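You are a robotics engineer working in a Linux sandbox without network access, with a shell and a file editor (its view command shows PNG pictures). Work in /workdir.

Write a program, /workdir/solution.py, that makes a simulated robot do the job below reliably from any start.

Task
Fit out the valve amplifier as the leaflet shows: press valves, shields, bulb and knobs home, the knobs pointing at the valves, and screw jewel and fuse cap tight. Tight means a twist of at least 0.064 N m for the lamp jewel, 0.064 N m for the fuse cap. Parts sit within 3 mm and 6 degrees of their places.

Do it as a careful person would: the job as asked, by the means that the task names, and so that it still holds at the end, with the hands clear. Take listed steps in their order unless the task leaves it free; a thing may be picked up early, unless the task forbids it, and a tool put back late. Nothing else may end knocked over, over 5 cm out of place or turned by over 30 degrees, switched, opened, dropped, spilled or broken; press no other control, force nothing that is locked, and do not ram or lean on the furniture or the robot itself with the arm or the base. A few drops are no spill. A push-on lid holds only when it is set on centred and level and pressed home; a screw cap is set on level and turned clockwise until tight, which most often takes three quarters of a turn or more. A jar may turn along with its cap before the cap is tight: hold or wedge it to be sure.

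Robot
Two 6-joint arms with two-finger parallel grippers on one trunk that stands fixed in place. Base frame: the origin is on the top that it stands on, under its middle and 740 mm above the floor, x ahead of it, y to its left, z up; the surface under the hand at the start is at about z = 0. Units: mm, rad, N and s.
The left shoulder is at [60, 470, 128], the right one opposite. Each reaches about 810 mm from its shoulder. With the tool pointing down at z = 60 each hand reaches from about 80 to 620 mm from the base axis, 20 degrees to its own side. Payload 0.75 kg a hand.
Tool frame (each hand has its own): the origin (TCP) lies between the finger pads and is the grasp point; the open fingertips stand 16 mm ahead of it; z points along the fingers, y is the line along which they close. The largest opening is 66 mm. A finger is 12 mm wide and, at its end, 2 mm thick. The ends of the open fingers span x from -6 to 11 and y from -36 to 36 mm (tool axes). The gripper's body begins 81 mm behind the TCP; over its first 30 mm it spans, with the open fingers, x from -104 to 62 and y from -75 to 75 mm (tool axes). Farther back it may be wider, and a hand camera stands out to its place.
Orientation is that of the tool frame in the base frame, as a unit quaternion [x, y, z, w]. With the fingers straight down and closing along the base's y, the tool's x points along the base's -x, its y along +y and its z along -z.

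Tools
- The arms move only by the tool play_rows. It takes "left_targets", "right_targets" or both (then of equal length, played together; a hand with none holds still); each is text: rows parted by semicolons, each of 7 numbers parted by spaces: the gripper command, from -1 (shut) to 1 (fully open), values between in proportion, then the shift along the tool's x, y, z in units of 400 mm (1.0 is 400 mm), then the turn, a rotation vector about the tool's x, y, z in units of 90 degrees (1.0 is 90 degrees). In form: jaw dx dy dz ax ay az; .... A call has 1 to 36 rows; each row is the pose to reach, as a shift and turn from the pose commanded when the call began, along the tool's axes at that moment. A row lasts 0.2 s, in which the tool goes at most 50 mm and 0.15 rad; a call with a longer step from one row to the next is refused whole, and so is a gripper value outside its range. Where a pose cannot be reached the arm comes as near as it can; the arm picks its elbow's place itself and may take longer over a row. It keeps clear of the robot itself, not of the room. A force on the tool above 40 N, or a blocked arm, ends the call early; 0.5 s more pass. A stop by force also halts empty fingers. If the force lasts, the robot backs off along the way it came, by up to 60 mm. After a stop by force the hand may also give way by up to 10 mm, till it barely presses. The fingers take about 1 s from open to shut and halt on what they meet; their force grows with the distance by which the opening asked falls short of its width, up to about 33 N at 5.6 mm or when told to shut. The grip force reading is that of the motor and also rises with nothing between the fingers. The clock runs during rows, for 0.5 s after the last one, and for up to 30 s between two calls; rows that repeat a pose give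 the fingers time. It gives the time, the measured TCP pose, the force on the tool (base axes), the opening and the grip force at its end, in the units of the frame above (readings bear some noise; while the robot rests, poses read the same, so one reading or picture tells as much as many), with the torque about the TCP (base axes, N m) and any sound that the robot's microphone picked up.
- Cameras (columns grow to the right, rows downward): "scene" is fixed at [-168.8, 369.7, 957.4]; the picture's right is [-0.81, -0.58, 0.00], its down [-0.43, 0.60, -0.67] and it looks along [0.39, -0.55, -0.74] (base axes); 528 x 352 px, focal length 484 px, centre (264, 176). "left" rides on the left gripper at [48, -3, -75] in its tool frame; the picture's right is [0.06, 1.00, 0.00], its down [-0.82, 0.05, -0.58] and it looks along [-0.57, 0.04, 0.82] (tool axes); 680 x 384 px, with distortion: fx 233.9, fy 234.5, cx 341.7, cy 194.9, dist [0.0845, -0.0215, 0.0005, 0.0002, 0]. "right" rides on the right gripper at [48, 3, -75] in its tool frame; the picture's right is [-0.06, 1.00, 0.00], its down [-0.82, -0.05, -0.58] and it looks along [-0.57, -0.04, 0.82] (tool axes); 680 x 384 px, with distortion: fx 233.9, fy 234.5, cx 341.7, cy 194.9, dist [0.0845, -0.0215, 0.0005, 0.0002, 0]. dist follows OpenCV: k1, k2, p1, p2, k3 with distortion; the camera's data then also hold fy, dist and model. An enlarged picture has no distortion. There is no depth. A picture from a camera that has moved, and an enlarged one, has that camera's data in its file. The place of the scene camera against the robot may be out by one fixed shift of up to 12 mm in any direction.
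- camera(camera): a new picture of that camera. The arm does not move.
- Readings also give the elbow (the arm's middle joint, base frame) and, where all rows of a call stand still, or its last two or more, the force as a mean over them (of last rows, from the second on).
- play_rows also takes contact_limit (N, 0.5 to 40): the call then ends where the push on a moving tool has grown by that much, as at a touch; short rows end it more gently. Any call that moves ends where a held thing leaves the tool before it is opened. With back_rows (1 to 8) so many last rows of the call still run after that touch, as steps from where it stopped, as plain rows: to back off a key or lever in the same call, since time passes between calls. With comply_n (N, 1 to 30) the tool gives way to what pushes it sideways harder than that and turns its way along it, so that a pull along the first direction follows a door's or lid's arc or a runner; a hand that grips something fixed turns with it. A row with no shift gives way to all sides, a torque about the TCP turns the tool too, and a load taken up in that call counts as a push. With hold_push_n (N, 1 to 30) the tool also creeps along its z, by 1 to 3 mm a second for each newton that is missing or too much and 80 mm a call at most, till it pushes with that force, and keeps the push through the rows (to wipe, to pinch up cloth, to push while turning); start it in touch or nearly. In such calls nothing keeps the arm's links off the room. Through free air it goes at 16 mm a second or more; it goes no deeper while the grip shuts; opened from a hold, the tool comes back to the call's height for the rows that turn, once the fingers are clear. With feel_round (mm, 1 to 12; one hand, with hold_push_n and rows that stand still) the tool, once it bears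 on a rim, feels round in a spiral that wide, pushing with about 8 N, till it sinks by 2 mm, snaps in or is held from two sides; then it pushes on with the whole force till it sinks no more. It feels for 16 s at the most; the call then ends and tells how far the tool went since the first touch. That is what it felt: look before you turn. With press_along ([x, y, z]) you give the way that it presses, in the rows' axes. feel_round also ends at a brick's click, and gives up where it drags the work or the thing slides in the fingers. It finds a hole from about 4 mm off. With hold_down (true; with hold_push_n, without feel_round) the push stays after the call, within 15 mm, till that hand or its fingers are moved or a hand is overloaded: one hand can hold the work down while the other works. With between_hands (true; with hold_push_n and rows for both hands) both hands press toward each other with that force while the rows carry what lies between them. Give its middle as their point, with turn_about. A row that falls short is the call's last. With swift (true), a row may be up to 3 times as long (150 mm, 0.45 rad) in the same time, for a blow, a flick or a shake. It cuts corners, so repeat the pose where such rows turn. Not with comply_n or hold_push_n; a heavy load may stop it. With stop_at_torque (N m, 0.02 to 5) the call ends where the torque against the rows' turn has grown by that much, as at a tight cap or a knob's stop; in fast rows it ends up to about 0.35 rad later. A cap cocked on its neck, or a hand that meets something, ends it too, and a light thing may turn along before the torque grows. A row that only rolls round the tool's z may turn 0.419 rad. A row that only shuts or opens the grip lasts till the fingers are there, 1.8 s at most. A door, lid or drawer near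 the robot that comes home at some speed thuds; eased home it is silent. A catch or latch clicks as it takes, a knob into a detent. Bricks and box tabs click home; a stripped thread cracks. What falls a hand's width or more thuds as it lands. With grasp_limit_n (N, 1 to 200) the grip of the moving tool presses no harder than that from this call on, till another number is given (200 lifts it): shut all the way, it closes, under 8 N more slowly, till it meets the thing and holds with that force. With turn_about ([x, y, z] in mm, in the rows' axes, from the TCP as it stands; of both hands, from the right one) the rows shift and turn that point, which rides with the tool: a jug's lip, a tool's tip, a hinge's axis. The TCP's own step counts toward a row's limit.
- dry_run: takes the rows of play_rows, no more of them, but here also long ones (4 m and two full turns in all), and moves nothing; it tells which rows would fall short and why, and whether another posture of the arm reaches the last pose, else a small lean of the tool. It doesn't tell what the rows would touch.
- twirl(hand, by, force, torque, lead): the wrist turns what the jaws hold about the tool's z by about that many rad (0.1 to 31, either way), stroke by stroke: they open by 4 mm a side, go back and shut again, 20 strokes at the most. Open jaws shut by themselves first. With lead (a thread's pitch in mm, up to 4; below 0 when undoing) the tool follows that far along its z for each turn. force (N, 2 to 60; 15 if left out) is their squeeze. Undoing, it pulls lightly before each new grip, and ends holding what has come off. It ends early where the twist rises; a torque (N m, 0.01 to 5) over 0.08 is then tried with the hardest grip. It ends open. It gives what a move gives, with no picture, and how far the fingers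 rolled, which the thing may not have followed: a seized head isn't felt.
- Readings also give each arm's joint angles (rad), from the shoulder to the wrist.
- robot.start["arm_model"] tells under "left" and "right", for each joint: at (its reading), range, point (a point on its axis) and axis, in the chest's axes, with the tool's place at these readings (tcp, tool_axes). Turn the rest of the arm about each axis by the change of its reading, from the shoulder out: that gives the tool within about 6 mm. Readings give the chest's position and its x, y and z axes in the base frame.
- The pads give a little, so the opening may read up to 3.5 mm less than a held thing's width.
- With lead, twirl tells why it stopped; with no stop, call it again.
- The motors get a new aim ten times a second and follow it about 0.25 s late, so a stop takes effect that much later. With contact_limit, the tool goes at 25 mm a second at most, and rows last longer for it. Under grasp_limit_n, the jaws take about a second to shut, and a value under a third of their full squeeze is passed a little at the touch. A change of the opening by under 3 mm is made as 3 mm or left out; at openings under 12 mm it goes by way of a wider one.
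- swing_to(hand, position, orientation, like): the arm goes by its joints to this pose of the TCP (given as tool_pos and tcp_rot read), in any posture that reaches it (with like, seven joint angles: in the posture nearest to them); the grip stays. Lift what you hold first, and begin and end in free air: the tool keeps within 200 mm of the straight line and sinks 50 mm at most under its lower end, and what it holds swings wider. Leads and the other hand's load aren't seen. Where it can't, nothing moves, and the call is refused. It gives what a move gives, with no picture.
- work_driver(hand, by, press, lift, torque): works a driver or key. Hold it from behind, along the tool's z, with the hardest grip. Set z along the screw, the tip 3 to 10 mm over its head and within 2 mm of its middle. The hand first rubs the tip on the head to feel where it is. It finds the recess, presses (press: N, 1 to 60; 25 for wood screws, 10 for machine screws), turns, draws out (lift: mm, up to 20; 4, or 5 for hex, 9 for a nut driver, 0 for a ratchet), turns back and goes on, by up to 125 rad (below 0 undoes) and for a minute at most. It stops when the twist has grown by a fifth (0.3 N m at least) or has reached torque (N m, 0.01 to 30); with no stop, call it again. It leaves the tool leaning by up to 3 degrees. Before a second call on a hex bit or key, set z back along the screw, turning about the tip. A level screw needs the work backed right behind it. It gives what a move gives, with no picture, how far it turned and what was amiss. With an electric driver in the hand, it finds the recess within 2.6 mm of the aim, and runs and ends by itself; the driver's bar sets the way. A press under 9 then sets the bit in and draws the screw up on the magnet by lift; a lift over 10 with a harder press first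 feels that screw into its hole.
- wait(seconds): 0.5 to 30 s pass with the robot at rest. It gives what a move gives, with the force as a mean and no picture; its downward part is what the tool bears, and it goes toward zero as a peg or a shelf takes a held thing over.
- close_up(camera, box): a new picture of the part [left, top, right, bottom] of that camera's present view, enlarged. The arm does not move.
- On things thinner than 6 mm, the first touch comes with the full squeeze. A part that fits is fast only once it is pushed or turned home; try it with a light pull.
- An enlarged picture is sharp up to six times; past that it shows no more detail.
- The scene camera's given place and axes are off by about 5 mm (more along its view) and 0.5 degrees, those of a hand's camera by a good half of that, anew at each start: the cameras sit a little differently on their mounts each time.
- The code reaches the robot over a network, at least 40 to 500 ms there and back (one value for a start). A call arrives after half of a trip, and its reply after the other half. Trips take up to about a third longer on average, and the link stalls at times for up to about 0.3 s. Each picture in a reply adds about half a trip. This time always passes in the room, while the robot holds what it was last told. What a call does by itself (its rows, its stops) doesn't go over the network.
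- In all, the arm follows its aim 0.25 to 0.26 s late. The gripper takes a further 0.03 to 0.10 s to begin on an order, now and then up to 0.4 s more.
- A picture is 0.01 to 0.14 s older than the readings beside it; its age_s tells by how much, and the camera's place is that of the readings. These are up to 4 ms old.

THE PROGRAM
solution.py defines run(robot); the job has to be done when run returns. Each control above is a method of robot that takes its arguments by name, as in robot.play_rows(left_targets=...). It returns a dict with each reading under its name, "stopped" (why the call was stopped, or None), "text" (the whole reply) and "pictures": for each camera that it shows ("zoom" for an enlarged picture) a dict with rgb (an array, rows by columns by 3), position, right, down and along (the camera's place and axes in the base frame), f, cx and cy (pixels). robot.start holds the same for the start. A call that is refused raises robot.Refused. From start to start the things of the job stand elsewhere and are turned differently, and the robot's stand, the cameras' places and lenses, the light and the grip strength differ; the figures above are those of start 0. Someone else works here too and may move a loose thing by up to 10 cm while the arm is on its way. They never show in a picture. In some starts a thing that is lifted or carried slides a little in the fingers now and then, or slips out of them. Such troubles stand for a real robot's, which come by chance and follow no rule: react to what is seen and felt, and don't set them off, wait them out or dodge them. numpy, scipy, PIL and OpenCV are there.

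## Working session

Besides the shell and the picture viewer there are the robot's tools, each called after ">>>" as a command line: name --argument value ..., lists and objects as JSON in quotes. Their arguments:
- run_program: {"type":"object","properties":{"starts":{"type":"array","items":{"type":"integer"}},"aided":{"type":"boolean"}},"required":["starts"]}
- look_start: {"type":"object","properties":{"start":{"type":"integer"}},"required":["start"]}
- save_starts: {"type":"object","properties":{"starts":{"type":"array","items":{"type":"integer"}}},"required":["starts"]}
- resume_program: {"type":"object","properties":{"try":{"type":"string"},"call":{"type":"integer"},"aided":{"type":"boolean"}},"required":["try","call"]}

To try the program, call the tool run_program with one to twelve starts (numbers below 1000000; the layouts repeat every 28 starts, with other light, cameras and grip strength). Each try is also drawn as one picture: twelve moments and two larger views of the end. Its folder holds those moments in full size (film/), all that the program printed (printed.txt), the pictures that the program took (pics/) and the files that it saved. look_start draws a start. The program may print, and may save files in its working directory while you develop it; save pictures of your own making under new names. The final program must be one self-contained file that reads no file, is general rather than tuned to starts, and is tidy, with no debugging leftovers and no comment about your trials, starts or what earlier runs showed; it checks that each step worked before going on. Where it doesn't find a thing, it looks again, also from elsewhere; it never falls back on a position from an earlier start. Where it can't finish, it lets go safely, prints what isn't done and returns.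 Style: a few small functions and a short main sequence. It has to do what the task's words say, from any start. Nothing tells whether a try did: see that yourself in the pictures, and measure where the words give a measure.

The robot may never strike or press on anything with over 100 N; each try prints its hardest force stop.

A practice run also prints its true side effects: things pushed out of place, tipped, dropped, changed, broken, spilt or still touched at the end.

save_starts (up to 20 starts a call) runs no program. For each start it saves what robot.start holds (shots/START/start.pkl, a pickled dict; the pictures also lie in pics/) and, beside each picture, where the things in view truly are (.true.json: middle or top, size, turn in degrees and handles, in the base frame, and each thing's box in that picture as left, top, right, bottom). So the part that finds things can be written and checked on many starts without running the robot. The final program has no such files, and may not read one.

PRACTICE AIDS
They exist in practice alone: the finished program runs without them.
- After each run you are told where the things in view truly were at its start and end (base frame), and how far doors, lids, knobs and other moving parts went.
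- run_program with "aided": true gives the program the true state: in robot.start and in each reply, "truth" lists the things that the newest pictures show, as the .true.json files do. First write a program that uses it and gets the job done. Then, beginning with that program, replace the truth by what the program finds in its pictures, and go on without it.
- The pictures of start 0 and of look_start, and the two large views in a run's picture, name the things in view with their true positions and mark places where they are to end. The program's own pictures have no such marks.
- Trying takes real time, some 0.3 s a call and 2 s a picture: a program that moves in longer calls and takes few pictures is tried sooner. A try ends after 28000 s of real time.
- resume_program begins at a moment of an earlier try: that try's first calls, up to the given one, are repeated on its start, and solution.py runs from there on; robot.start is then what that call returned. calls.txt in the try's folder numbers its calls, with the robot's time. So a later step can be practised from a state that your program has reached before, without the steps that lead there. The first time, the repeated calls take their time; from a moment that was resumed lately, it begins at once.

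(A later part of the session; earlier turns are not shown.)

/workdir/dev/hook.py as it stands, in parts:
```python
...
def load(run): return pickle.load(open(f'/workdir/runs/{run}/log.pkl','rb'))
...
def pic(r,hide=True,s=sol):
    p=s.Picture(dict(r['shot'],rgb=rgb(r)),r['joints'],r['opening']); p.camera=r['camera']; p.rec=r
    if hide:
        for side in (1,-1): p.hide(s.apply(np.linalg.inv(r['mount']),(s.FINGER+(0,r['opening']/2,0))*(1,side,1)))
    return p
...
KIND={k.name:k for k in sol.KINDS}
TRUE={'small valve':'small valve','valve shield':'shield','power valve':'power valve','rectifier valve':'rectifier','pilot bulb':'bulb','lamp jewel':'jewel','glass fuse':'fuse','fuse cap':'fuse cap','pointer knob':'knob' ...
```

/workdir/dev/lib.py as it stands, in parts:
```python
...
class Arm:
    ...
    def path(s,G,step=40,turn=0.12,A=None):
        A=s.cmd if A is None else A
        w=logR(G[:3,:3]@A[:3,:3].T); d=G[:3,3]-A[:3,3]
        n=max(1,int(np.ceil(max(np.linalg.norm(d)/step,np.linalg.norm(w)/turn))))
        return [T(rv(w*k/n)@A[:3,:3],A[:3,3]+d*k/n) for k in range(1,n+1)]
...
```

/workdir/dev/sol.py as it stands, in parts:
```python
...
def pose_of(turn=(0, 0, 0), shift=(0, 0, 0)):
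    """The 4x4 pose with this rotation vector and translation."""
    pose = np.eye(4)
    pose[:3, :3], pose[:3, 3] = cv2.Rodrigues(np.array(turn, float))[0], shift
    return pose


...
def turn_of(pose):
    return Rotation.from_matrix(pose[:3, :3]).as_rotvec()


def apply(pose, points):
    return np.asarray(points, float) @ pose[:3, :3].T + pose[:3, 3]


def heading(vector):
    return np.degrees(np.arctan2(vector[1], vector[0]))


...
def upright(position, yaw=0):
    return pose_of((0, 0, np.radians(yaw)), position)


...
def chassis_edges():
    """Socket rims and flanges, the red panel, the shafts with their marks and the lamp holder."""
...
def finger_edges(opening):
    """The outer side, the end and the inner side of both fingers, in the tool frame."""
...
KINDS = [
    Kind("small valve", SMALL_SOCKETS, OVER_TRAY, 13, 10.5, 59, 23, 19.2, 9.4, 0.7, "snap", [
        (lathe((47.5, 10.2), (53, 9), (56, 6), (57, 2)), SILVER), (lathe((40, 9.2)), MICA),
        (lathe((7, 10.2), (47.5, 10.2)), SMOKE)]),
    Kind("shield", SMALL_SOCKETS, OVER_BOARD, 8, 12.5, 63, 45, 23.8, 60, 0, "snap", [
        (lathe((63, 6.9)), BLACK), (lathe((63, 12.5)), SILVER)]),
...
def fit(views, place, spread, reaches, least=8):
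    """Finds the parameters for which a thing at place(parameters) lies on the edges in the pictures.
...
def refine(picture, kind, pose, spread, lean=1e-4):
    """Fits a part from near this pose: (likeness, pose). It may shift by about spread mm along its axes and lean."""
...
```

View /workdir/start0/pics/000_scene.png

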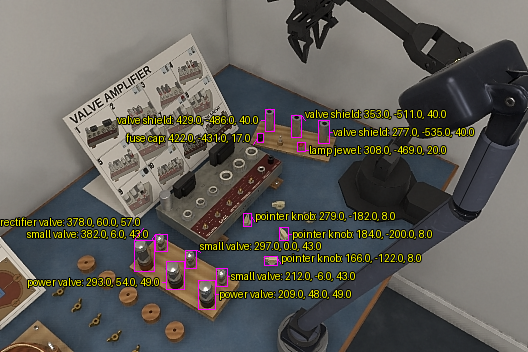

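View /workdir/runs/027_start1/film.png

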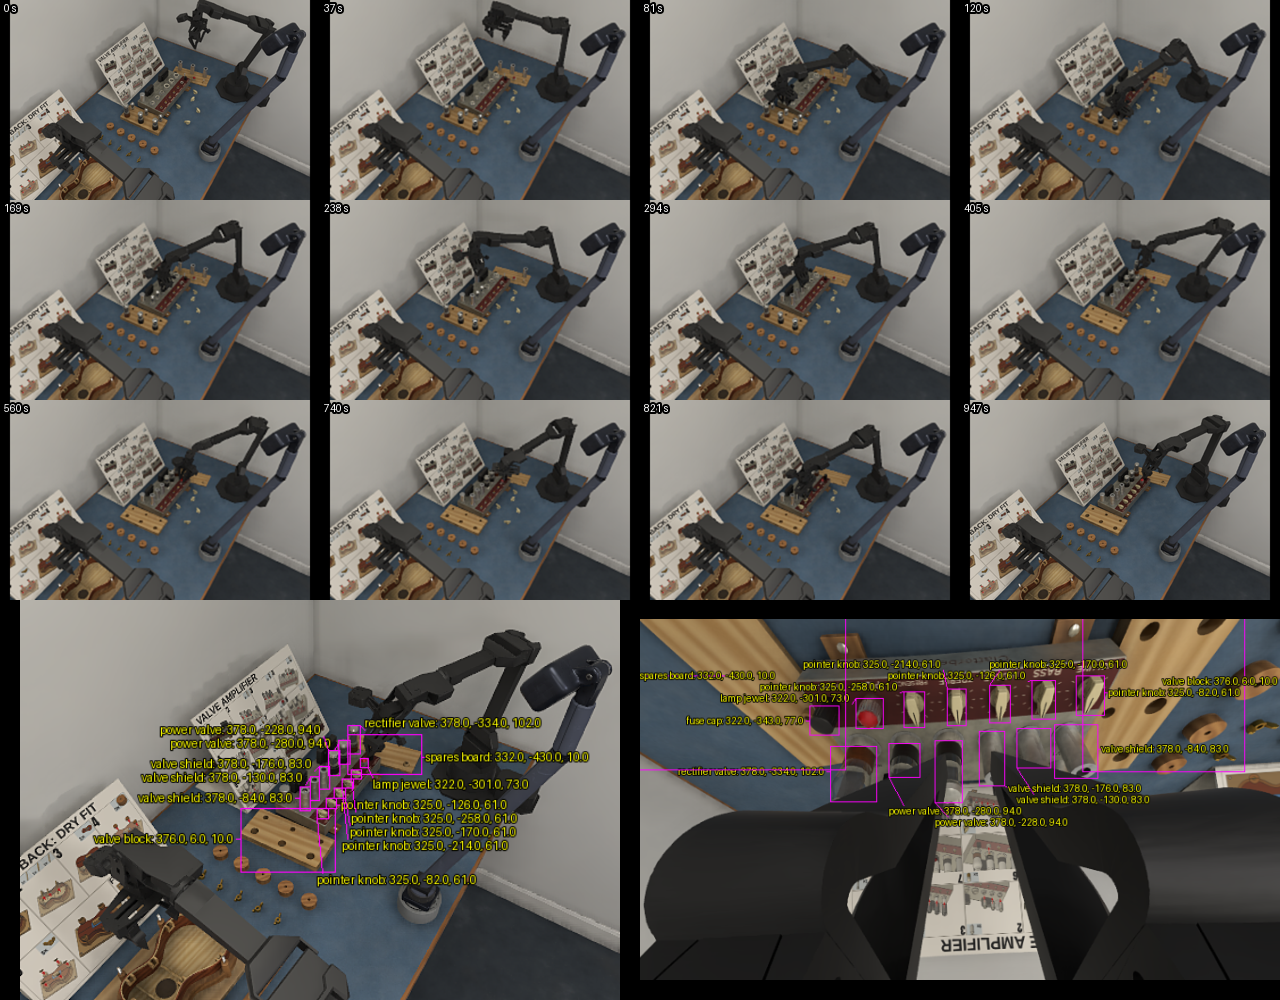

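```bash
cd /workdir && awk '/^== 0 /,/^== 1 /' runs/027_start1/trace.txt; awk '/^== 3 /,/^== 4 /' runs/027_start1/trace.txt;  awk '/^== 10 /,/^== 11 /' runs/027_start1/trace.txt; awk '/^== 17 /,0' runs/027_start17/trace.txt
```

```text
== 0 call 29 t 69
small valve (0, 126)
    30 take z 133.9 yaw 55 err -0.9 1.3 9.9 0.2 0.6 push 0 F [-3 -4 -1] T 0.02 o 66.0
  pic13 take like 0.66 at [ -0.5 187.7 -38.4] head 0 tilt 0.0
  plan [ -1. 188. -15.  80.   0.] [  0. 126.  24.  50.   0.] gaps [8, 13]
    33 take z 132.2 yaw 80 err -7.9 -11.1 8.2 0.0 0.4 push 0 F [-6 -8 -3] T 0.00 o 32.0
    34 take z 54.5 yaw 80 err 1.0 2.5 11.9 0.4 0.7 push 0 F [7 9 1] T -0.01 o 32.0
    35 take z 36.0 yaw 80 err -0.3 0.3 5.4 0.3 0.6 push 0 F [5 7 1] T -0.01 o 32.0
  pic14 take like 0.46 at [ -0.8 187.4 -38.4] head 0 tilt 0.0
    37 take z 28.5 yaw 80 err -0.4 -0.3 2.9 0.3 0.6 push 0 F [6 9 1] T -0.01 o 32.0
    38 take z -1.3 yaw 80 err -0.2 0.4 -1.2 0.4 0.7 push 0 F [1 1 2] T 0.03 o 32.0
    39 take z -20.1 yaw 80 err -0.0 0.2 -4.7 0.3 0.4 push 0 F [-2 -3  0] T -0.02 o 32.0
    41 take z -2.0 yaw 80 err 1.0 1.7 3.4 0.4 0.9 push 0 F [ 1  1 -4] T 0.00 o 19.2
    42 take z 23.7 yaw 80 err 1.1 2.1 4.1 0.5 0.9 push 0 F [ 0  1 -3] T -0.04 o 19.2
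  took, opening 19.2 held [ 3.3  0.  30.3]
    43 hover z 133.8 yaw 80 err -15.3 -19.8 9.8 0.2 1.0 push 0 F [4 7 1] T -0.02 o 19.2
    44 hover z 133.8 yaw 50 err 0.9 1.0 9.8 0.2 1.1 push 0 F [4 6 2] T 0.01 o 19.2
    45 hover z 53.1 yaw 50 err 1.1 0.6 8.7 -0.0 0.7 push 0 F [0 1 3] T -0.03 o 19.2
    46 hover z 33.0 yaw 50 err 1.3 1.8 3.6 -0.1 0.6 push 0 F [1 1 2] T 0.02 o 19.2
  seat [ 0.  -0.  -0.  50.   0.4] tip [ 3.3  0.  30.3] opening 19.2
    48 press z 22.7 yaw 50 err -0.2 0.2 0.3 -0.1 0.4 push 0 F [2 1 2] T 0.00 o 19.2
    49 press z 19.0 yaw 50 err 0.6 0.8 1.6 -0.1 0.7 push 0 F [2 1 3] T 0.01 o 19.2
    50 press z 13.4 yaw 50 err 0.3 0.8 1.0 -0.2 0.7 push 0 F [0 1 2] T -0.01 o 19.2
    51 press z 10.0 yaw 50 err 0.0 0.8 0.6 -0.2 0.7 push 0 F [1 1 2] T 0.01 o 19.2
    52 press z 7.0 yaw 50 err -1.4 -0.5 0.6 -0.2 0.4 push 0 F [0 1 7] T -0.01 o 19.2
    53 press z 3.9 yaw 50 err -1.5 -0.5 -2.1 -0.2 0.4 push 9 F [ 2  0 14] T -0.04 o 19.2
    54 heard: snap
    54 press z 0.0 yaw 50 err -1.2 -0.6 -2.9 -0.1 0.3 push 16 F [ 1  0 21] T -0.04 o 19.2
    55 letgo z 0.0 yaw 50 err -1.2 -0.6 -0.0 -0.2 0.4 push 0 F [ 0  0 10] T 0.02 o 19.2
    57 letgo z 69.5 yaw 50 err -0.8 0.1 3.2 -0.0 0.9 push 0 F [ 1  1 -3] T -0.01 o 28.4
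== 1 call 57 t 106
== 3 call 117 t 175
shield (0, 126)
    118 take z 133.3 yaw 50 err 1.6 1.3 9.3 0.1 1.1 push 0 F [ 0  0 -3] T 0.01 o 28.2
    119 take z 129.2 yaw 4 err 2.7 2.3 5.2 0.3 0.7 push 0 F [-5  0 -2] T -0.03 o 28.2
  pic22 take like 0.82 at [  35.7 -234.7  -42.2] head 0 tilt 0.0
  plan [  36. -235.    3.   -0.    0.] [  0. 126.  45.  50.   0.] gaps [35, 13]
    122 take z 129.9 yaw 0 err 2.9 2.1 5.9 0.5 0.8 push 0 F [-3  0 -2] T 0.04 o 37.2
    123 take z 48.5 yaw 0 err 2.2 1.6 5.7 0.0 0.7 push 0 F [1 0 2] T 0.03 o 37.2
    124 take z 34.0 yaw -0 err 1.5 1.6 3.2 -0.0 0.7 push 0 F [1 0 3] T 0.00 o 37.2
  pic23 take like 0.87 at [  35.4 -235.   -41.3] head 0 tilt 0.0
    126 take z 28.1 yaw -0 err 0.5 1.7 1.5 -0.1 0.5 push 0 F [1 0 3] T -0.02 o 37.2
    127 take z 13.9 yaw -0 err 0.8 0.0 0.9 -0.1 0.7 push 0 F [1 0 3] T -0.03 o 37.2
    128 take z 3.8 yaw -0 err 0.2 0.2 0.2 -0.0 0.6 push 0 F [0 0 3] T -0.01 o 37.2
    130 take z 13.8 yaw 0 err 0.8 0.2 0.2 0.0 0.4 push 0 F [ 0  0 -3] T 0.02 o 24.0
    131 take z 38.2 yaw 0 err -0.3 -0.1 -0.5 0.1 0.7 push 0 F [ 0  0 -3] T 0.03 o 24.0
  took, opening 24.0 held [ 3.7  0.  57.2]
    132 hover z 128.3 yaw 0 err 2.8 1.2 4.3 0.2 0.4 push 0 F [ 1  0 -2] T 0.00 o 24.0
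    133 hover z 131.9 yaw 50 err 0.4 3.9 7.9 0.3 0.7 push 0 F [-5 -7 -4] T 0.00 o 24.0
    134 hover z 105.6 yaw 50 err -0.1 2.8 10.6 0.3 0.8 push 0 F [7 8 2] T -0.01 o 24.0
    135 hover z 85.1 yaw 50 err -0.8 1.1 5.1 0.2 0.8 push 0 F [6 8 3] T -0.04 o 24.0
  seat [-0.   0.  -0.  50.   0.6] tip [ 3.7  0.  57.2] opening 24.0
    137 press z 75.3 yaw 50 err -0.3 -1.1 2.3 0.0 0.8 push 0 F [7 8 3] T -0.01 o 24.0
    138 press z 72.3 yaw 50 err 1.2 0.4 4.3 0.0 1.3 push 0 F [5 6 2] T -0.01 o 24.0
    139 press z 63.8 yaw 50 err 1.0 -0.2 0.8 0.1 1.1 push 0 F [6 6 1] T -0.01 o 24.0
    140 press z 59.0 yaw 50 err 0.3 -0.8 -1.0 0.1 0.8 push 0 F [5 7 2] T 0.01 o 24.0
    141 press z 56.6 yaw 50 err 0.5 -0.6 -0.4 0.1 1.0 push 0 F [5 7 1] T -0.01 o 24.0
    142 press z 54.4 yaw 50 err 0.8 -0.4 0.4 0.1 1.1 push 0 F [5 6 2] T -0.01 o 24.0
    143 press z 44.8 yaw 50 err -0.5 0.1 0.8 0.3 1.0 push 0 F [2 3 1] T -0.01 o 24.0
    144 press z 30.7 yaw 50 err -0.2 0.0 -3.3 0.2 0.6 push 0 F [-1 -1  2] T -0.02 o 24.0
    145 press z 20.4 yaw 50 err -0.4 -0.1 -3.6 0.3 0.6 push 0 F [0 1 3] T 0.02 o 24.0
    146 press z 8.9 yaw 50 err 0.2 0.5 -5.1 0.3 0.4 push 0 F [0 0 2] T -0.01 o 24.0
    147 press z 5.6 yaw 50 err 0.2 0.4 -5.4 0.3 0.5 push 0 F [1 1 2] T -0.03 o 24.0
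    148 press z 3.2 yaw 50 err 0.2 0.8 -4.8 0.3 0.4 push 0 F [0 1 4] T -0.02 o 24.0
    149 press z 0.9 yaw 50 err 0.1 0.8 -4.1 0.2 0.5 push 0 F [2 1 8] T -0.03 o 24.0
    150 heard: snap
    150 press z -2.0 yaw 50 err 0.4 1.7 -1.9 0.2 0.8 push 11 F [-1 -3 20] T 0.00 o 23.6
    151 letgo z -1.9 yaw 50 err 0.6 1.6 0.1 0.4 0.9 push 0 F [-1 -1 14] T -0.02 o 23.6
    153 letgo z 72.9 yaw 50 err 0.4 0.9 -0.3 0.3 1.0 push 0 F [ 0  0 -3] T -0.01 o 33.6
== 4 call 153 t 216
== 10 call 358 t 450
jewel (-56.1, -91)
    359 take z 130.5 yaw 21 err 1.3 2.2 6.5 0.5 0.8 push 0 F [ 1  0 -2] T 0.00 o 17.8
    360 take z 128.6 yaw 15 err 2.3 2.7 4.6 0.3 0.5 push 0 F [4 2 1] T 0.00 o 17.8
  pic43 take like 0.61 at [ -80.2 -198.1  -43.6] head 0 tilt 0.0
  plan [ -80. -198.  -31.   10.   20.] [-56. -91.  22.  30.  20.] gaps [13, 9]
    363 take z 128.7 yaw 10 err 0.7 1.5 4.7 -0.0 0.7 push 0 F [3 1 1] T -0.03 o 32.8
    364 take z 8.5 yaw 10 err 3.5 3.7 6.1 0.0 0.6 push 0 F [1 0 2] T -0.01 o 32.8
    365 take z -7.0 yaw 10 err 0.4 1.5 2.6 -0.3 0.6 push 0 F [0 1 2] T -0.05 o 32.8
  pic44 take like 0.77 at [ -79.9 -198.   -43.8] head 0 tilt 0.0
    367 take z -14.0 yaw 10 err -0.2 0.3 0.8 0.4 0.8 push 0 F [0 1 3] T 0.02 o 32.8
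    368 take z -23.5 yaw 10 err 0.2 0.0 0.3 0.2 0.8 push 0 F [1 0 3] T 0.02 o 32.8
    369 take z -30.1 yaw 10 err 1.2 0.1 0.8 0.1 0.8 push 0 F [ 1 -1  2] T -0.06 o 32.8
    371 take z -21.5 yaw 10 err 0.3 0.3 -0.7 0.1 0.9 push 0 F [ 0  0 -4] T 0.04 o 19.2
    372 take z 4.4 yaw 10 err -0.5 0.3 0.3 0.4 1.0 push 0 F [ 0  0 -4] T 0.04 o 19.2
  took, opening 19.2 held [ 9.   0.  24.4]
    373 hover z 130.1 yaw 10 err 0.8 3.5 6.1 0.5 0.8 push 0 F [ 0  0 -3] T -0.01 o 19.2
    374 hover z 132.2 yaw 30 err 2.7 3.0 8.2 0.2 0.7 push 0 F [-3 -2 -2] T -0.04 o 19.2
    375 hover z 54.7 yaw 30 err 1.6 1.9 7.0 0.1 0.9 push 0 F [0 0 2] T -0.01 o 19.2
    376 hover z 37.2 yaw 30 err 0.0 0.9 4.5 0.3 0.9 push 0 F [0 0 2] T -0.03 o 19.2
  seat [ 0.   0.   0.  30.  20.8] tip [ 9.   0.  24.4] opening 19.2
    378 press z 28.1 yaw 30 err -0.9 0.4 2.4 0.3 0.9 push 0 F [1 1 2] T -0.04 o 19.2
    379 press z 21.5 yaw 30 err -0.1 0.7 0.8 0.2 0.9 push 0 F [0 1 2] T -0.03 o 19.2
    380 press z 15.1 yaw 30 err 0.8 0.5 -0.6 0.1 0.9 push 0 F [1 1 2] T -0.03 o 19.2
    381 press z 13.1 yaw 30 err 0.3 0.5 0.4 0.1 0.9 push 0 F [0 0 2] T -0.03 o 19.2
    382 press z 12.1 yaw 30 err 0.5 0.8 2.4 0.1 1.1 push 0 F [-7 -3 15] T -0.04 o 19.2
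  sweep [ 63. -67.]
    383 screw z 11.6 yaw -67 err -0.1 0.1 -0.2 0.4 -0.4 push 2 F [-7 -6  5] T 0.08 o 19.2
    385 screw z 11.3 yaw 63 err 2.0 0.5 -0.5 0.4 1.1 push 0 F [-3 -1  0] T 0.00 o 27.2
    387 screw z 10.7 yaw -67 err -0.1 -0.4 -0.8 0.4 -0.5 push 2 F [-4 -5  2] T 0.05 o 20.0
    389 screw z 11.5 yaw 63 err 2.7 0.4 0.0 0.1 0.8 push 0 F [-4 -1 -1] T -0.02 o 27.0
    391 screw z 11.0 yaw -66 err 0.3 -0.6 -0.1 0.7 -0.4 push 2 F [-6 -5  5] T 0.09 o 20.0
    393 screw z 10.6 yaw 63 err 3.2 0.5 -0.5 0.3 0.9 push 0 F [-4  0 -1] T 0.00 o 27.2
    395 screw z 9.9 yaw -67 err 0.2 -0.8 -0.9 0.4 -0.4 push 2 F [-7 -6  5] T 0.07 o 19.6
    397 screw z 10.9 yaw 63 err 1.5 0.6 0.1 0.3 1.0 push 0 F [-4 -1 -1] T 0.00 o 26.4
    399 screw z 9.9 yaw -67 err -0.4 0.1 -0.5 0.3 -0.4 push 2 F [-6 -6  3] T 0.09 o 20.0
    401 screw z 10.1 yaw 63 err 2.3 0.1 -0.3 0.2 1.0 push 0 F [-4 -1  0] T -0.02 o 27.0
    403 screw z 9.8 yaw -67 err 0.1 -0.8 -0.2 0.3 -0.3 push 2 F [-7 -6  6] T 0.08 o 20.2
    405 screw z 9.3 yaw 63 err 2.7 0.6 -0.7 0.2 0.9 push 0 F [-4 -1 -1] T 0.02 o 27.2
    407 screw z 8.6 yaw -66 err 0.1 -0.6 -1.1 0.6 -0.6 push 2 F [-6 -4  4] T 0.10 o 19.6
    409 screw z 9.9 yaw 63 err 2.2 0.3 0.2 0.3 0.9 push 0 F [-4 -2 -1] T 0.00 o 26.6
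    411 screw z 9.0 yaw -66 err 0.2 -0.6 -0.2 0.7 -0.3 push 2 F [-6 -5  7] T 0.10 o 19.8
    413 screw z 9.6 yaw 63 err 2.4 0.5 0.3 0.2 0.7 push 0 F [-4 -2 -1] T -0.03 o 26.8
    415 screw z 8.2 yaw -67 err 2.6 -7.2 -0.7 0.0 0.3 push 2 F [ -7 -11   6] T 0.17 o 18.6
    416 letgo z 8.1 yaw -67 err 2.6 -7.1 -0.1 -0.2 0.1 push 0 F [-5 -8  8] T 0.08 o 18.6
    418 letgo z 43.7 yaw -67 err 1.5 -0.0 -1.3 0.1 -0.6 push 0 F [ 0  0 -4] T 0.08 o 28.6
== 11 call 418 t 582
== 17 call 632 t 916
knob (-56.1, -48)
    633 take z 130.1 yaw 0 err 0.5 3.2 6.1 0.4 0.6 push 0 F [ 1  0 -2] T 0.02 o 19.3
    634 take z 129.6 yaw 71 err -0.3 3.1 5.6 0.6 0.8 push 0 F [-2 -4 -2] T -0.02 o 19.3
  pic64 take like 0.85 at [-164.7  161.4  -51.7] head 15 tilt 0.0
  plan [-165.  161.  -41.   15.    0.] [-56. -48.  14.   0.   0.] gaps [43, 8]
    637 take z 130.3 yaw 16 err -1.2 3.3 6.3 0.7 0.8 push 0 F [-2 -6 -3] T 0.03 o 27.4
    638 take z -9.1 yaw 15 err -1.1 3.5 4.6 0.1 0.7 push 0 F [0 0 1] T 0.01 o 27.4
    639 take z -22.6 yaw 15 err -0.5 1.7 3.1 0.0 0.7 push 0 F [0 1 2] T -0.05 o 27.4
  pic65 take like 0.94 at [-165.2  160.9  -50.3] head 15 tilt 0.0
    641 take z -27.6 yaw 15 err 0.2 0.8 1.7 -0.0 0.7 push 0 F [0 0 2] T -0.02 o 27.4
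    642 take z -33.1 yaw 15 err 0.1 0.7 1.5 -0.0 0.7 push 0 F [0 1 3] T -0.05 o 27.4
    643 take z -39.6 yaw 15 err 0.2 0.5 0.2 -0.1 0.7 push 0 F [1 2 2] T -0.01 o 27.4
    645 take z -28.2 yaw 15 err 1.1 0.2 1.5 0.4 0.8 push 0 F [ 0  0 -3] T 0.01 o 10.3
    646 take z -3.0 yaw 15 err 1.3 -0.1 1.7 0.1 1.0 push 0 F [ 1  0 -3] T 0.03 o 10.3
  took, opening 10.3 held [ 3.5  0.  22.7]
    647 hover z 133.0 yaw 15 err -0.5 2.1 9.0 0.3 1.0 push 0 F [ 2  4 -1] T 0.00 o 10.3
    648 hover z 129.3 yaw 0 err 0.7 1.7 5.3 0.4 0.7 push 0 F [4 3 2] T -0.04 o 10.3
    649 hover z 53.6 yaw 0 err 1.6 3.3 6.1 0.4 0.6 push 0 F [0 0 3] T -0.04 o 10.3
    650 hover z 35.4 yaw 0 err 0.1 1.6 2.9 0.3 0.6 push 0 F [0 2 2] T -0.02 o 10.3
  pic66 hover like 0.45 at [-54.5 -45.2  33.7] head -0 tilt 1.1
  seat [ 0.   0.  -0.   0.4  0.7] tip [ 2.2  1.  23.8] opening 10.3
    652 press z 26.9 yaw 1 err -0.5 1.1 1.4 0.4 0.4 push 0 F [0 2 3] T -0.02 o 10.3
    653 press z 20.1 yaw 1 err 0.5 0.7 -0.4 0.3 0.4 push 0 F [1 2 2] T -0.04 o 10.3
    654 press z 15.5 yaw 1 err 0.5 0.1 -0.0 0.3 0.4 push 0 F [1 2 2] T -0.01 o 10.3
    655 press z 12.2 yaw 1 err 0.5 0.1 -0.3 0.4 0.4 push 0 F [0 1 2] T -0.02 o 10.3
    656 press z 9.0 yaw 1 err 0.3 -0.1 -0.5 0.3 0.4 push 0 F [0 0 2] T -0.03 o 10.3
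    657 press z 7.2 yaw 1 err 0.6 -0.2 0.7 0.3 0.5 push 0 F [1 1 2] T -0.03 o 10.3
    658 press z 3.7 yaw 1 err 0.5 -0.2 0.2 0.4 0.5 push 0 F [0 2 2] T -0.03 o 10.3
    659 press z 0.9 yaw 1 err 0.8 -0.2 0.4 0.3 0.5 push 0 F [1 0 4] T 0.00 o 10.3
    660 press z 0.6 yaw 1 err 1.2 0.2 3.1 0.3 0.7 push 0 F [-1  0 15] T 0.01 o 10.3
    661 heard: snap
    661 press z -0.2 yaw 1 err 0.9 -0.1 2.3 0.3 0.8 push 16 F [ 0  0 28] T -0.02 o 10.3
    662 heard: pop
    662 letgo z -0.1 yaw 1 err 1.0 -0.1 0.1 0.3 0.8 push 0 F [  1   1 -17] T 0.03 o 10.3
    664 letgo z 29.4 yaw 1 err 1.2 0.2 0.4 0.3 0.9 push 0 F [ 0  1 -4] T 0.04 o 19.3
    665 letgo z 129.3 yaw 1 err 1.3 4.0 5.3 0.4 0.7 push 0 F [ 0  1 -2] T 0.00 o 19.3
    666 letgo z 155.4 yaw 0 err -1.4 2.1 5.4 0.4 0.3 push 0 F [1 5 2] T -0.03 o 19.3
```

```bash
cd /workdir && cat dev/t_h.py dev/t_h3.py dev/show2.py dev/summ.py; python dev/t_h.py 027 | head -120
```

```text
from hook import *
from sol import *
import re,glob
W=upright((378,-210,51.5)); D={}
for d in sorted(sum([glob.glob('/workdir/runs/'+a+'*') for a in sys.argv[1:]],[])):
    run=os.path.basename(d); L=load(run); rect=[]
    for i,r in enumerate(L):
        for t in r['truth'] or []:
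            if t['name']=='rectifier valve' and t['centre'][1]<-300 and (not rect or rect[-1][1:]!=(t['centre'],t['tilt'])): rect.append((i,t['centre'],t['tilt']))
        if r['tag']!='hover' or 'expected' not in r: continue
        n,P=r['expected']; k=KIND[n]; tool=r['camera']@inv(r['mount']); c=apply(P,(0,0,k.height/2))
        t=min([t for t in r['truth'] if TRUE.get(t['name'])==n],key=lambda t:norm(apply(inv(W),t['centre'])-c),default=None)
        if t is None: continue
        tc=apply(inv(W),t['centre']); R=upright((0,0,0),heading(tool[:3,1])-90)[:3,:3].T; e=R@(tc-c)
        if norm(e)<30: D.setdefault(n,[]).append('%.1f,%.1f,%.1f'%tuple(e)+('/%d'%t['tilt'] if t['tilt']>1 else ''))
    print(run,rect)
for n in D: print(n,' '.join(D[n]))
from hook import *
from sol import *
import re,glob
W=upright((378,-210,51.5)); E=chassis_edges()
for d in sorted(sum([glob.glob('/workdir/runs/'+a+'*') for a in sys.argv[1:]],[])):
    run=os.path.basename(d); L=load(run); out=run[4:]; fitted=[]; order=[(k,p) for k in KINDS for p in k.places]
    for i,r in enumerate(L):
        if r['tag']!='hover' or 'expected' not in r: continue
        n,P=r['expected']; k=KIND[n]; tool=r['camera']@inv(r['mount']); c=apply(P,(0,0,k.height/2))
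        j=min(range(18),key=lambda j:norm(P[:2,3]-order[j][1])+100*(order[j][0] is not k))
        if j not in (1,4,6,8,9,11): continue
        t=min([t for t in r['truth'] if TRUE.get(t['name'])==n],key=lambda t:norm(apply(inv(W),t['centre'])-c),default=None)
        if t is None: continue
        tc=apply(inv(W),t['centre']); R=upright((0,0,0),heading(tool[:3,1])-90)[:3,:3].T; e=R@(tc-c)
        p=pic(r); C=inv(p.camera)
        for o in [(q,upright((*pl,q.home))) for q,pl in order[:j]]+[(k,P)]: p.hide(apply(C,body(*o)))
        piv=pose_of(shift=c)
        v,cov,ag=fit([(p,lambda _:E)],lambda v:C@piv@pose_of(v[3:],v[:3])@inv(piv),(3,3,2,.006,.006,.006),(10,8,5,3,2,1.5))
        out+=' | %s %.1f,%.1f,%.1f ch %.1f,%.1f,%.1f(%d)'%(n[:2],*e,*(-R@v[:3]),ag)
    print(out)
"""show2.py k run:idx,idx ... : fit in green, expected in cyan"""
from hook import *
k=float(sys.argv[1]); ims=[]
for a in sys.argv[2:]:
    run,sel=a.split(':'); L=load(run.replace('s','_start'))
    idx=[i for i,r in enumerate(L) if r['tag']==sel] if not sel[0].isdigit() else [int(x) for x in sel.split(',')]
    for i in idx:
        r=L[i]; p=pic(r); im=draw(p,[(KIND[n],P,t) for n,P,t in r['marks']],mask=False)
        if 'expected' in r and not r['marks']:
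            P=np.linalg.inv(p.camera)@r['expected'][1]
            for u,v in p.trace(p.outline(KIND[r['expected'][0]],P,30),P)[0]: cv2.circle(im,(int(u),int(v)),1,(255,255,0),-1)
        cv2.putText(im,f'{run}:{i}',(5,25),0,.9,(255,255,0),2); ims.append(cv2.resize(im,None,fx=k,fy=k,interpolation=cv2.INTER_AREA))
cv2.imwrite('/workdir/view/a.png',mont(ims,min(len(ims),int(1700/(680*k)))))
import sys,re,glob
for d in sorted(sum([glob.glob('/workdir/runs/'+a+'*') for a in sys.argv[1:]],[])):
    T=open(d+'/trace.txt').read(); out=[]
    for blk in re.split(r'^== ',T,flags=re.M)[1:]:
        i=blk.split()[0]; likes='/'.join(x[2:] for x in re.findall(r'like (-?[\d.]+)',blk))
        P=re.findall(r'press z (\S+).*push (\d+) F \[\s*\S+\s+\S+\s+(\S+)\]',blk); sc=re.findall(r'screw z.*push 2.*T (\S+)',blk)
        o=f"{i}:{likes}"
        if P: o+=f" n{len(P)} z{P[-1][0]} F{max(int(p[2]) for p in P)}"+('' if 'snap' in blk else '-')
        if sc: o+=f" s{len(sc)} T{sc[-1]}"
        if 'STOP' in blk: o+=' STOP'
        if 'TROUBLE' in blk: o+=' TR'
        o+=''.join(' '+h for h in re.findall(r'heard: (.*)',blk) if h!='snap')
        out.append(o)
    print(d.split('/')[-1],' | '.join(out))
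027_start1 [(39, [379.0, -333.0, 140.0], 1), (40, [378.0, -334.0, 102.0], 1)]
027_start12 [(39, [377.0, -334.0, 140.0], 1), (40, [377.0, -334.0, 102.0], 1)]
027_start14 [(39, [377.0, -335.0, 140.0], 1), (40, [377.0, -334.0, 102.0], 1)]
027_start17 [(39, [375.0, -332.0, 141.0], 1), (40, [376.0, -335.0, 103.0], 3)]
027_start3 [(38, [378.0, -333.0, 142.0], 1), (39, [378.0, -334.0, 102.0], 0)]
027_start7 [(39, [377.0, -336.0, 142.0], 1), (40, [376.0, -335.0, 103.0], 2)]
small valve 1.6,-1.2,0.0 0.5,-0.8,0.8 1.3,-0.2,3.6 0.5,1.1,-0.2 0.3,0.4,0.6 0.6,1.0,1.2 -0.3,-0.6,1.4 0.6,0.1,2.3 -0.3,0.3,0.0 0.5,0.5,1.3 0.3,0.4,2.0 0.3,0.4,-0.0 -0.8,1.0,1.3 0.4,1.4,-0.1 -0.3,-0.6,-0.1 1.0,-0.2,0.9 -0.1,-0.2,0.2
shield 0.9,-0.6,-0.1 0.0,-1.0,-0.8 -0.3,-1.4,-1.4 2.0,0.5,-2.6 2.0,1.3,-2.6 2.1,0.7,-3.8 0.4,-0.7,-1.0 0.5,-0.6,-0.9 0.6,-0.1,-1.6 1.6,-0.1,-0.8 1.2,-1.3,0.5 1.8,0.2,-0.1 0.3,1.7,-1.2 0.7,1.0,-1.8 0.7,1.3,-2.8 0.3,-0.0,-0.2 -0.9,-0.4,-1.6 0.0,-0.4,-0.7
power valve 0.3,-0.7,-0.9 1.5,-0.9,-1.0 -0.4,1.2,-0.4 0.1,1.2,-0.9 0.0,-0.5,-1.0 -0.4,0.5,1.6 -0.3,0.3,-1.0 0.2,0.7,-0.9 -0.0,1.6,0.2 -0.4,1.4,-0.5 0.1,-0.0,-1.1 0.6,-0.2,-0.1
rectifier 1.5,-0.4,0.2 -0.5,1.4,-0.2 -2.4,-0.4,-0.2 -2.4,1.0,0.7 0.1,1.4,0.8 -1.9,0.1,1.4
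bulb 1.6,-0.5,-1.7 1.7,1.2,-1.1 3.2,0.2,-1.1 1.4,0.5,-0.9 1.5,0.7,-0.3 1.1,-0.2,-1.3
jewel -0.2,-0.8,0.3 -0.0,1.4,2.0 -0.6,-0.1,1.4 0.3,0.6,0.6 0.7,0.9,0.5 -0.9,-0.1,-0.3
fuse -0.1,-0.1,0.1 0.2,0.9,-0.4 -0.5,-0.1,0.8 -0.6,0.4,-0.1 -0.7,0.9,-0.7 -1.1,-0.6,-0.0
fuse cap 0.3,-0.0,0.3 0.2,0.3,-0.5/2 1.0,0.8,-0.9 1.4,-0.4,-1.4
knob 4.2,-0.9,0.2 3.5,-0.1,-0.1 4.2,-0.8,-0.4 3.5,-0.0,-1.2 3.5,-1.2,-1.0/5 3.8,1.2,-0.2 1.4,0.8,-1.7/3 3.7,0.8,-1.4 1.6,-1.5,-0.2/4 4.2,0.1,-0.1 3.6,0.6,0.1 3.4,0.9,-1.5 2.9,1.4,-0.7 3.3,1.2,-0.0 4.1,1.4,0.1 1.1,2.5,-0.5 2.1,-2.5,0.2/5 3.5,-0.4,-1.3/4 3.4,-0.4,-0.4 4.1,-0.6,-1.7/4
```

```bash
cd /workdir && cat > dev/t_i.py <<'E'
from hook import *
from sol import *
import glob
W=upright((378,-210,51.5)); E=chassis_edges(); order=[(k,p) for k in KINDS for p in k.places]
def hovers(*runs):
  for d in sorted(sum([glob.glob('/workdir/runs/'+a+'*') for a in runs],[])):
    run=os.path.basename(d); L=load(run); seen=set()
    for i,r in enumerate(L):
        if r['tag']!='hover' or 'expected' not in r: continue
        n,P=r['expected']; k=KIND[n]; tool=r['camera']@inv(r['mount']); c=apply(P,(0,0,k.height/2))
        j=min(range(18),key=lambda j:norm(P[:2,3]-order[j][1])+100*(order[j][0] is not k))
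        if j in seen: continue
        seen.add(j)
        t=min([t for t in r['truth'] if TRUE.get(t['name'])==n],key=lambda t:norm(apply(inv(W),t['centre'])-c),default=None)
        if t is None: continue
        yield run,i,j,r,k,P,tool,c,apply(inv(W),t['centre']),t
if __name__=='__main__':
  last=None
  for run,i,j,r,k,P,tool,c,tc,t in hovers('027'):
    if k.pointed: continue
    R=upright((0,0,0),heading(tool[:3,1])-90); e=R[:3,:3].T@(tc-c)
    p=pic(r); P2=upright(P[:3,3],heading(tool[:3,1])-90)
    l,Q=refine(p,k,P2,(1.5,1.5,0.3)); d=R[:3,:3].T@(Q[:3,3]-P[:3,3])
    q=pic(r,hide=False); M=inv(r['mount'])
    v,cov,ag=fit([(q,lambda _:finger_edges(r['opening']))],lambda v:M@pose_of(shift=v),(1,1,.1),(10,6,4,2))
    if run!=last: print(run); last=run
    print('  %2d %-11s truth %5.1f %5.1f %5.1f | fit %5.1f %5.1f %5.1f like %.2f | fingers %5.1f %5.1f (%d)'%(j,k.name,*e,*d,l,v[0],v[1],ag))
E
python dev/t_i.py
```

```text
027_start1
   0 small valve truth   1.6  -1.2   0.0 | fit   0.5  -0.5   0.1 like 0.27 | fingers   0.3  -0.7 (87)
   1 small valve truth   0.5  -0.8   0.8 | fit  -0.2  -0.5  -0.0 like 0.23 | fingers   0.3  -0.7 (69)
   2 small valve truth   1.3  -0.2   3.6 | fit   0.5  -0.7  -0.0 like 0.13 | fingers   0.2  -0.7 (80)
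   3 shield      truth   0.9  -0.6  -0.1 | fit  -0.5  -0.5   0.1 like 0.45 | fingers   0.3  -0.7 (68)
   4 shield      truth   0.0  -1.0  -0.8 | fit  -0.8  -0.7   0.2 like 0.54 | fingers   0.3  -0.7 (63)
   5 shield      truth  -0.3  -1.4  -1.4 | fit  -1.4  -0.5   0.1 like 0.52 | fingers   0.3  -0.7 (64)
   6 power valve truth   0.3  -0.7  -0.9 | fit   0.7  -0.4   0.3 like 0.54 | fingers   0.2  -0.7 (79)
   7 power valve truth   1.5  -0.9  -1.0 | fit   0.9  -0.7   0.4 like 0.47 | fingers   0.2  -0.7 (65)
   8 rectifier   truth   1.5  -0.4   0.2 | fit   1.2  -0.8   0.0 like 0.09 | fingers   0.2  -0.7 (103)
   9 bulb        truth   1.6  -0.5  -1.7 | fit   0.2  -0.7  -0.0 like 0.20 | fingers   0.2  -0.6 (53)
  10 jewel       truth  -0.2  -0.8   0.3 | fit   0.3  -0.7   0.0 like 0.31 | fingers   0.2  -0.6 (49)
  11 fuse        truth  -0.1  -0.1   0.1 | fit  -1.0  -0.7  -0.0 like 0.01 | fingers   0.3  -0.6 (47)
  12 fuse cap    truth   0.3  -0.0   0.3 | fit   0.8  -0.4  -0.0 like 0.23 | fingers   0.3  -0.6 (53)
027_start12
   0 small valve truth   0.5   1.1  -0.2 | fit  -0.3   1.3   0.1 like 0.26 | fingers   0.4   0.5 (82)
   1 small valve truth   0.3   0.4   0.6 | fit   0.2   1.0  -0.0 like 0.21 | fingers   0.3   0.5 (66)
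   2 small valve truth   0.6   1.0   1.2 | fit   1.1   1.0  -0.0 like 0.26 | fingers   0.3   0.5 (77)
   3 shield      truth   2.0   0.5  -2.6 | fit  -0.1   0.9  -0.1 like 0.67 | fingers   0.4   0.5 (77)
   4 shield      truth   2.0   1.3  -2.6 | fit   0.3   1.1  -0.0 like 0.64 | fingers   0.4   0.5 (70)
   5 shield      truth   2.1   0.7  -3.8 | fit  -0.7   1.2  -0.2 like 0.58 | fingers   0.4   0.5 (75)
   6 power valve truth  -0.4   1.2  -0.4 | fit   1.1   0.6   0.1 like 0.47 | fingers   0.3   0.5 (74)
   7 power valve truth   0.1   1.2  -0.9 | fit   0.2   1.0   0.0 like 0.43 | fingers   0.3   0.5 (56)
   8 rectifier   truth  -0.5   1.4  -0.2 | fit   0.4   0.8   0.5 like 0.44 | fingers   0.3   0.5 (99)
   9 bulb        truth   1.7   1.2  -1.1 | fit  -0.1   0.7  -0.0 like 0.13 | fingers   0.3   0.6 (54)
  10 jewel       truth  -0.0   1.4   2.0 | fit   0.1   0.9  -0.0 like 0.38 | fingers   0.4   0.6 (56)
  11 fuse        truth   0.2   0.9  -0.4 | fit   0.0   0.8  -0.0 like 0.06 | fingers   0.3   0.6 (53)
027_start14
   0 small valve truth  -0.3  -0.6   1.4 | fit   0.3   0.4   0.0 like 0.25 | fingers   0.5  -0.2 (66)
   1 small valve truth   0.6   0.1   2.3 | fit  -0.3   0.6  -0.1 like 0.09 | fingers   0.4  -0.2 (53)
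   2 small valve truth  -0.3   0.3   0.0 | fit   0.0   0.8  -0.0 like 0.27 | fingers   0.5  -0.2 (74)
   3 shield      truth   0.4  -0.7  -1.0 | fit  -0.5   0.5   0.3 like 0.48 | fingers   0.6  -0.2 (76)
   4 shield      truth   0.5  -0.6  -0.9 | fit  -0.9   0.4   0.2 like 0.43 | fingers   0.5  -0.2 (66)
   5 shield      truth   0.6  -0.1  -1.6 | fit  -0.0   0.5   0.2 like 0.46 | fingers   0.5  -0.2 (65)
   6 power valve truth   0.0  -0.5  -1.0 | fit   0.0   0.1   0.2 like 0.44 | fingers   0.5  -0.2 (72)
   7 power valve truth  -0.4   0.5   1.6 | fit   0.7   0.2   0.0 like 0.36 | fingers   0.5  -0.2 (54)
   8 rectifier   truth  -2.4  -0.4  -0.2 | fit   0.4   0.0   0.5 like 0.44 | fingers   0.5  -0.2 (104)
   9 bulb        truth   3.2   0.2  -1.1 | fit   0.7   0.3   0.0 like 0.17 | fingers   0.5  -0.2 (46)
  10 jewel       truth  -0.6  -0.1   1.4 | fit  -0.7   0.5  -0.0 like 0.39 | fingers   0.5  -0.2 (51)
  11 fuse        truth  -0.5  -0.1   0.8 | fit   0.1  -0.1   0.0 like 0.05 | fingers   0.5  -0.1 (24)
  12 fuse cap    truth   0.2   0.3  -0.5 | fit  -0.3   0.3  -0.0 like 0.14 | fingers   0.5  -0.2 (52)
027_start17
   0 small valve truth   0.5   0.5   1.3 | fit   0.6   0.2   0.0 like 0.36 | fingers  -0.1   0.9 (71)
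   1 small valve truth   0.3   0.4   2.0 | fit   1.9  -0.3   0.1 like 0.25 | fingers  -0.1   0.9 (64)
   2 small valve truth   0.3   0.4  -0.0 | fit  -0.3   0.0   0.2 like 0.26 | fingers  -0.1   0.9 (71)
   3 shield      truth   1.6  -0.1  -0.8 | fit   0.3   0.2   0.3 like 0.65 | fingers  -0.1   0.9 (73)
   4 shield      truth   1.2  -1.3   0.5 | fit   0.7  -0.4   0.1 like 0.45 | fingers  -0.1   0.9 (63)
   5 shield      truth   1.8   0.2  -0.1 | fit   0.6  -0.2   0.2 like 0.48 | fingers  -0.1   0.9 (63)
   6 power valve truth  -0.3   0.3  -1.0 | fit   1.0   0.3  -0.1 like 0.53 | fingers  -0.2   0.9 (92)
   7 power valve truth   0.2   0.7  -0.9 | fit   0.2   0.1  -0.1 like 0.46 | fingers  -0.1   0.9 (60)
   8 rectifier   truth  -2.4   1.0   0.7 | fit  -0.6  -0.1  -0.0 like 0.24 | fingers  -0.2   0.9 (112)
   9 bulb        truth   1.4   0.5  -0.9 | fit  -0.1   0.3  -0.0 like 0.12 | fingers  -0.1   1.0 (51)
  10 jewel       truth   0.3   0.6   0.6 | fit  -0.7  -0.0  -0.1 like 0.33 | fingers  -0.1   1.0 (55)
  11 fuse        truth  -0.6   0.4  -0.1 | fit   0.3   0.6   0.0 like 0.30 | fingers  -0.1   1.0 (53)
  12 fuse cap    truth   1.0   0.8  -0.9 | fit   0.3   0.4   0.0 like 0.23 | fingers  -0.1   1.0 (49)
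027_start3
   1 small valve truth  -0.8   1.0   1.3 | fit  -1.1   0.3  -0.0 like 0.20 | fingers   0.1   0.6 (57)
   2 small valve truth   0.4   1.4  -0.1 | fit  -0.6   1.0   0.1 like 0.25 | fingers   0.1   0.6 (66)
   3 shield      truth   0.3   1.7  -1.2 | fit   0.7   0.8   0.4 like 0.60 | fingers   0.1   0.6 (73)
   4 shield      truth   0.7   1.0  -1.8 | fit   0.1   0.8  -0.2 like 0.65 | fingers   0.1   0.6 (64)
   5 shield      truth   0.7   1.3  -2.8 | fit  -0.1   0.7  -0.2 like 0.56 | fingers   0.1   0.6 (66)
   6 power valve truth  -0.0   1.6   0.2 | fit   0.9   0.9   0.1 like 0.28 | fingers   0.0   0.6 (96)
   7 power valve truth  -0.4   1.4  -0.5 | fit   0.1   0.7  -0.1 like 0.36 | fingers   0.0   0.5 (77)
   8 rectifier   truth   0.1   1.4   0.8 | fit   1.1   0.9   0.1 like 0.26 | fingers   0.1   0.6 (107)
   9 bulb        truth   1.5   0.7  -0.3 | fit  -0.3   0.8  -0.0 like 0.19 | fingers   0.1   0.6 (52)
  10 jewel       truth   0.7   0.9   0.5 | fit  -0.6   0.3  -0.0 like 0.26 | fingers   0.1   0.6 (52)
  11 fuse        truth  -0.7   0.9  -0.7 | fit   0.4   0.5   0.0 like 0.22 | fingers   0.0   0.6 (62)
027_start7
   0 small valve truth  -0.3  -0.6  -0.1 | fit  -0.3  -0.7   0.0 like 0.26 | fingers   0.4   0.1 (71)
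   1 small valve truth   1.0  -0.2   0.9 | fit   0.8  -0.1   0.0 like 0.05 | fingers   0.4   0.1 (69)
   2 small valve truth  -0.1  -0.2   0.2 | fit  -0.3  -0.6  -0.0 like 0.21 | fingers   0.3   0.1 (72)
   3 shield      truth   0.3  -0.0  -0.2 | fit   0.2  -0.1   0.1 like 0.52 | fingers   0.4   0.1 (76)
   4 shield      truth  -0.9  -0.4  -1.6 | fit  -2.2  -0.1   0.1 like 0.60 | fingers   0.4   0.1 (64)
   5 shield      truth   0.0  -0.4  -0.7 | fit  -1.1  -0.4   0.3 like 0.54 | fingers   0.4   0.1 (68)
   6 power valve truth   0.1  -0.0  -1.1 | fit   0.7  -0.1   0.2 like 0.44 | fingers   0.3   0.1 (71)
   7 power valve truth   0.6  -0.2  -0.1 | fit   1.2   0.2   0.0 like 0.42 | fingers   0.3   0.1 (58)
   8 rectifier   truth  -1.9   0.1   1.4 | fit  -0.3   0.3   0.0 like 0.28 | fingers   0.3   0.1 (99)
   9 bulb        truth   1.1  -0.2  -1.3 | fit  -0.3  -0.0  -0.0 like 0.20 | fingers   0.3   0.2 (50)
  10 jewel       truth  -0.9  -0.1  -0.3 | fit   0.7  -0.7   0.0 like 0.27 | fingers   0.4   0.2 (50)
  11 fuse        truth  -1.1  -0.6  -0.0 | fit  -0.9  -0.8  -0.0 like -0.01 | fingers   0.3   0.1 (48)
  12 fuse cap    truth   1.4  -0.4  -1.4 | fit   0.5  -1.0   0.1 like 0.19 | fingers   0.4   0.2 (35)
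```

```bash
cd /workdir && cat > dev/t_j.py <<'E'
from t_i import *
D={}
for run,i,j,r,k,P,tool,c,tc,t in hovers('027'):
    L=D.setdefault(run,dict(L=load(run),v=[]))
    m0=L['L'][3]['mount']; q=pic(r,hide=False); M=inv(m0)
    v,cov,ag=fit([(q,lambda _:finger_edges(r['opening']))],lambda v:M@pose_of(shift=v),(1,1,.1),(10,6,4,2))
    L['v'].append(v); L['d']=r['mount']@inv(m0)
for run,L in D.items(): print(run,np.median(L['v'],0),np.std(L['v'],0),'mount change: turn',np.degrees(turn_of(L['d'])),'at pads',apply(L['d'],PADS)-PADS)
E
python dev/t_j.py
```

```text
027_start1 [-0.02  0.01 -0.  ] [0.03 0.03 0.  ] mount change: turn [-0.07  0.07  0.11] at pads [ 0.21 -0.6   0.21]
027_start12 [-0.04 -0.01  0.  ] [0.03 0.02 0.01] mount change: turn [-0.14  0.11 -0.09] at pads [0.35 0.56 0.2 ]
027_start14 [ 0.01  0.   -0.  ] [0.04 0.03 0.01] mount change: turn [-0.09  0.24  0.05] at pads [ 0.48 -0.13  0.39]
027_start17 [-0.    0.01 -0.  ] [0.03 0.04 0.  ] mount change: turn [-0.27 -0.02 -0.16] at pads [-0.05  0.98 -0.16]
027_start3 [-0.04  0.01  0.  ] [0.03 0.02 0.01] mount change: turn [-0.11 -0.04 -0.08] at pads [0.08 0.59 0.  ]
027_start7 [ 0.04  0.01 -0.  ] [0.03 0.03 0.  ] mount change: turn [-0.1  0.1  0. ] at pads [0.34 0.16 0.04]
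```

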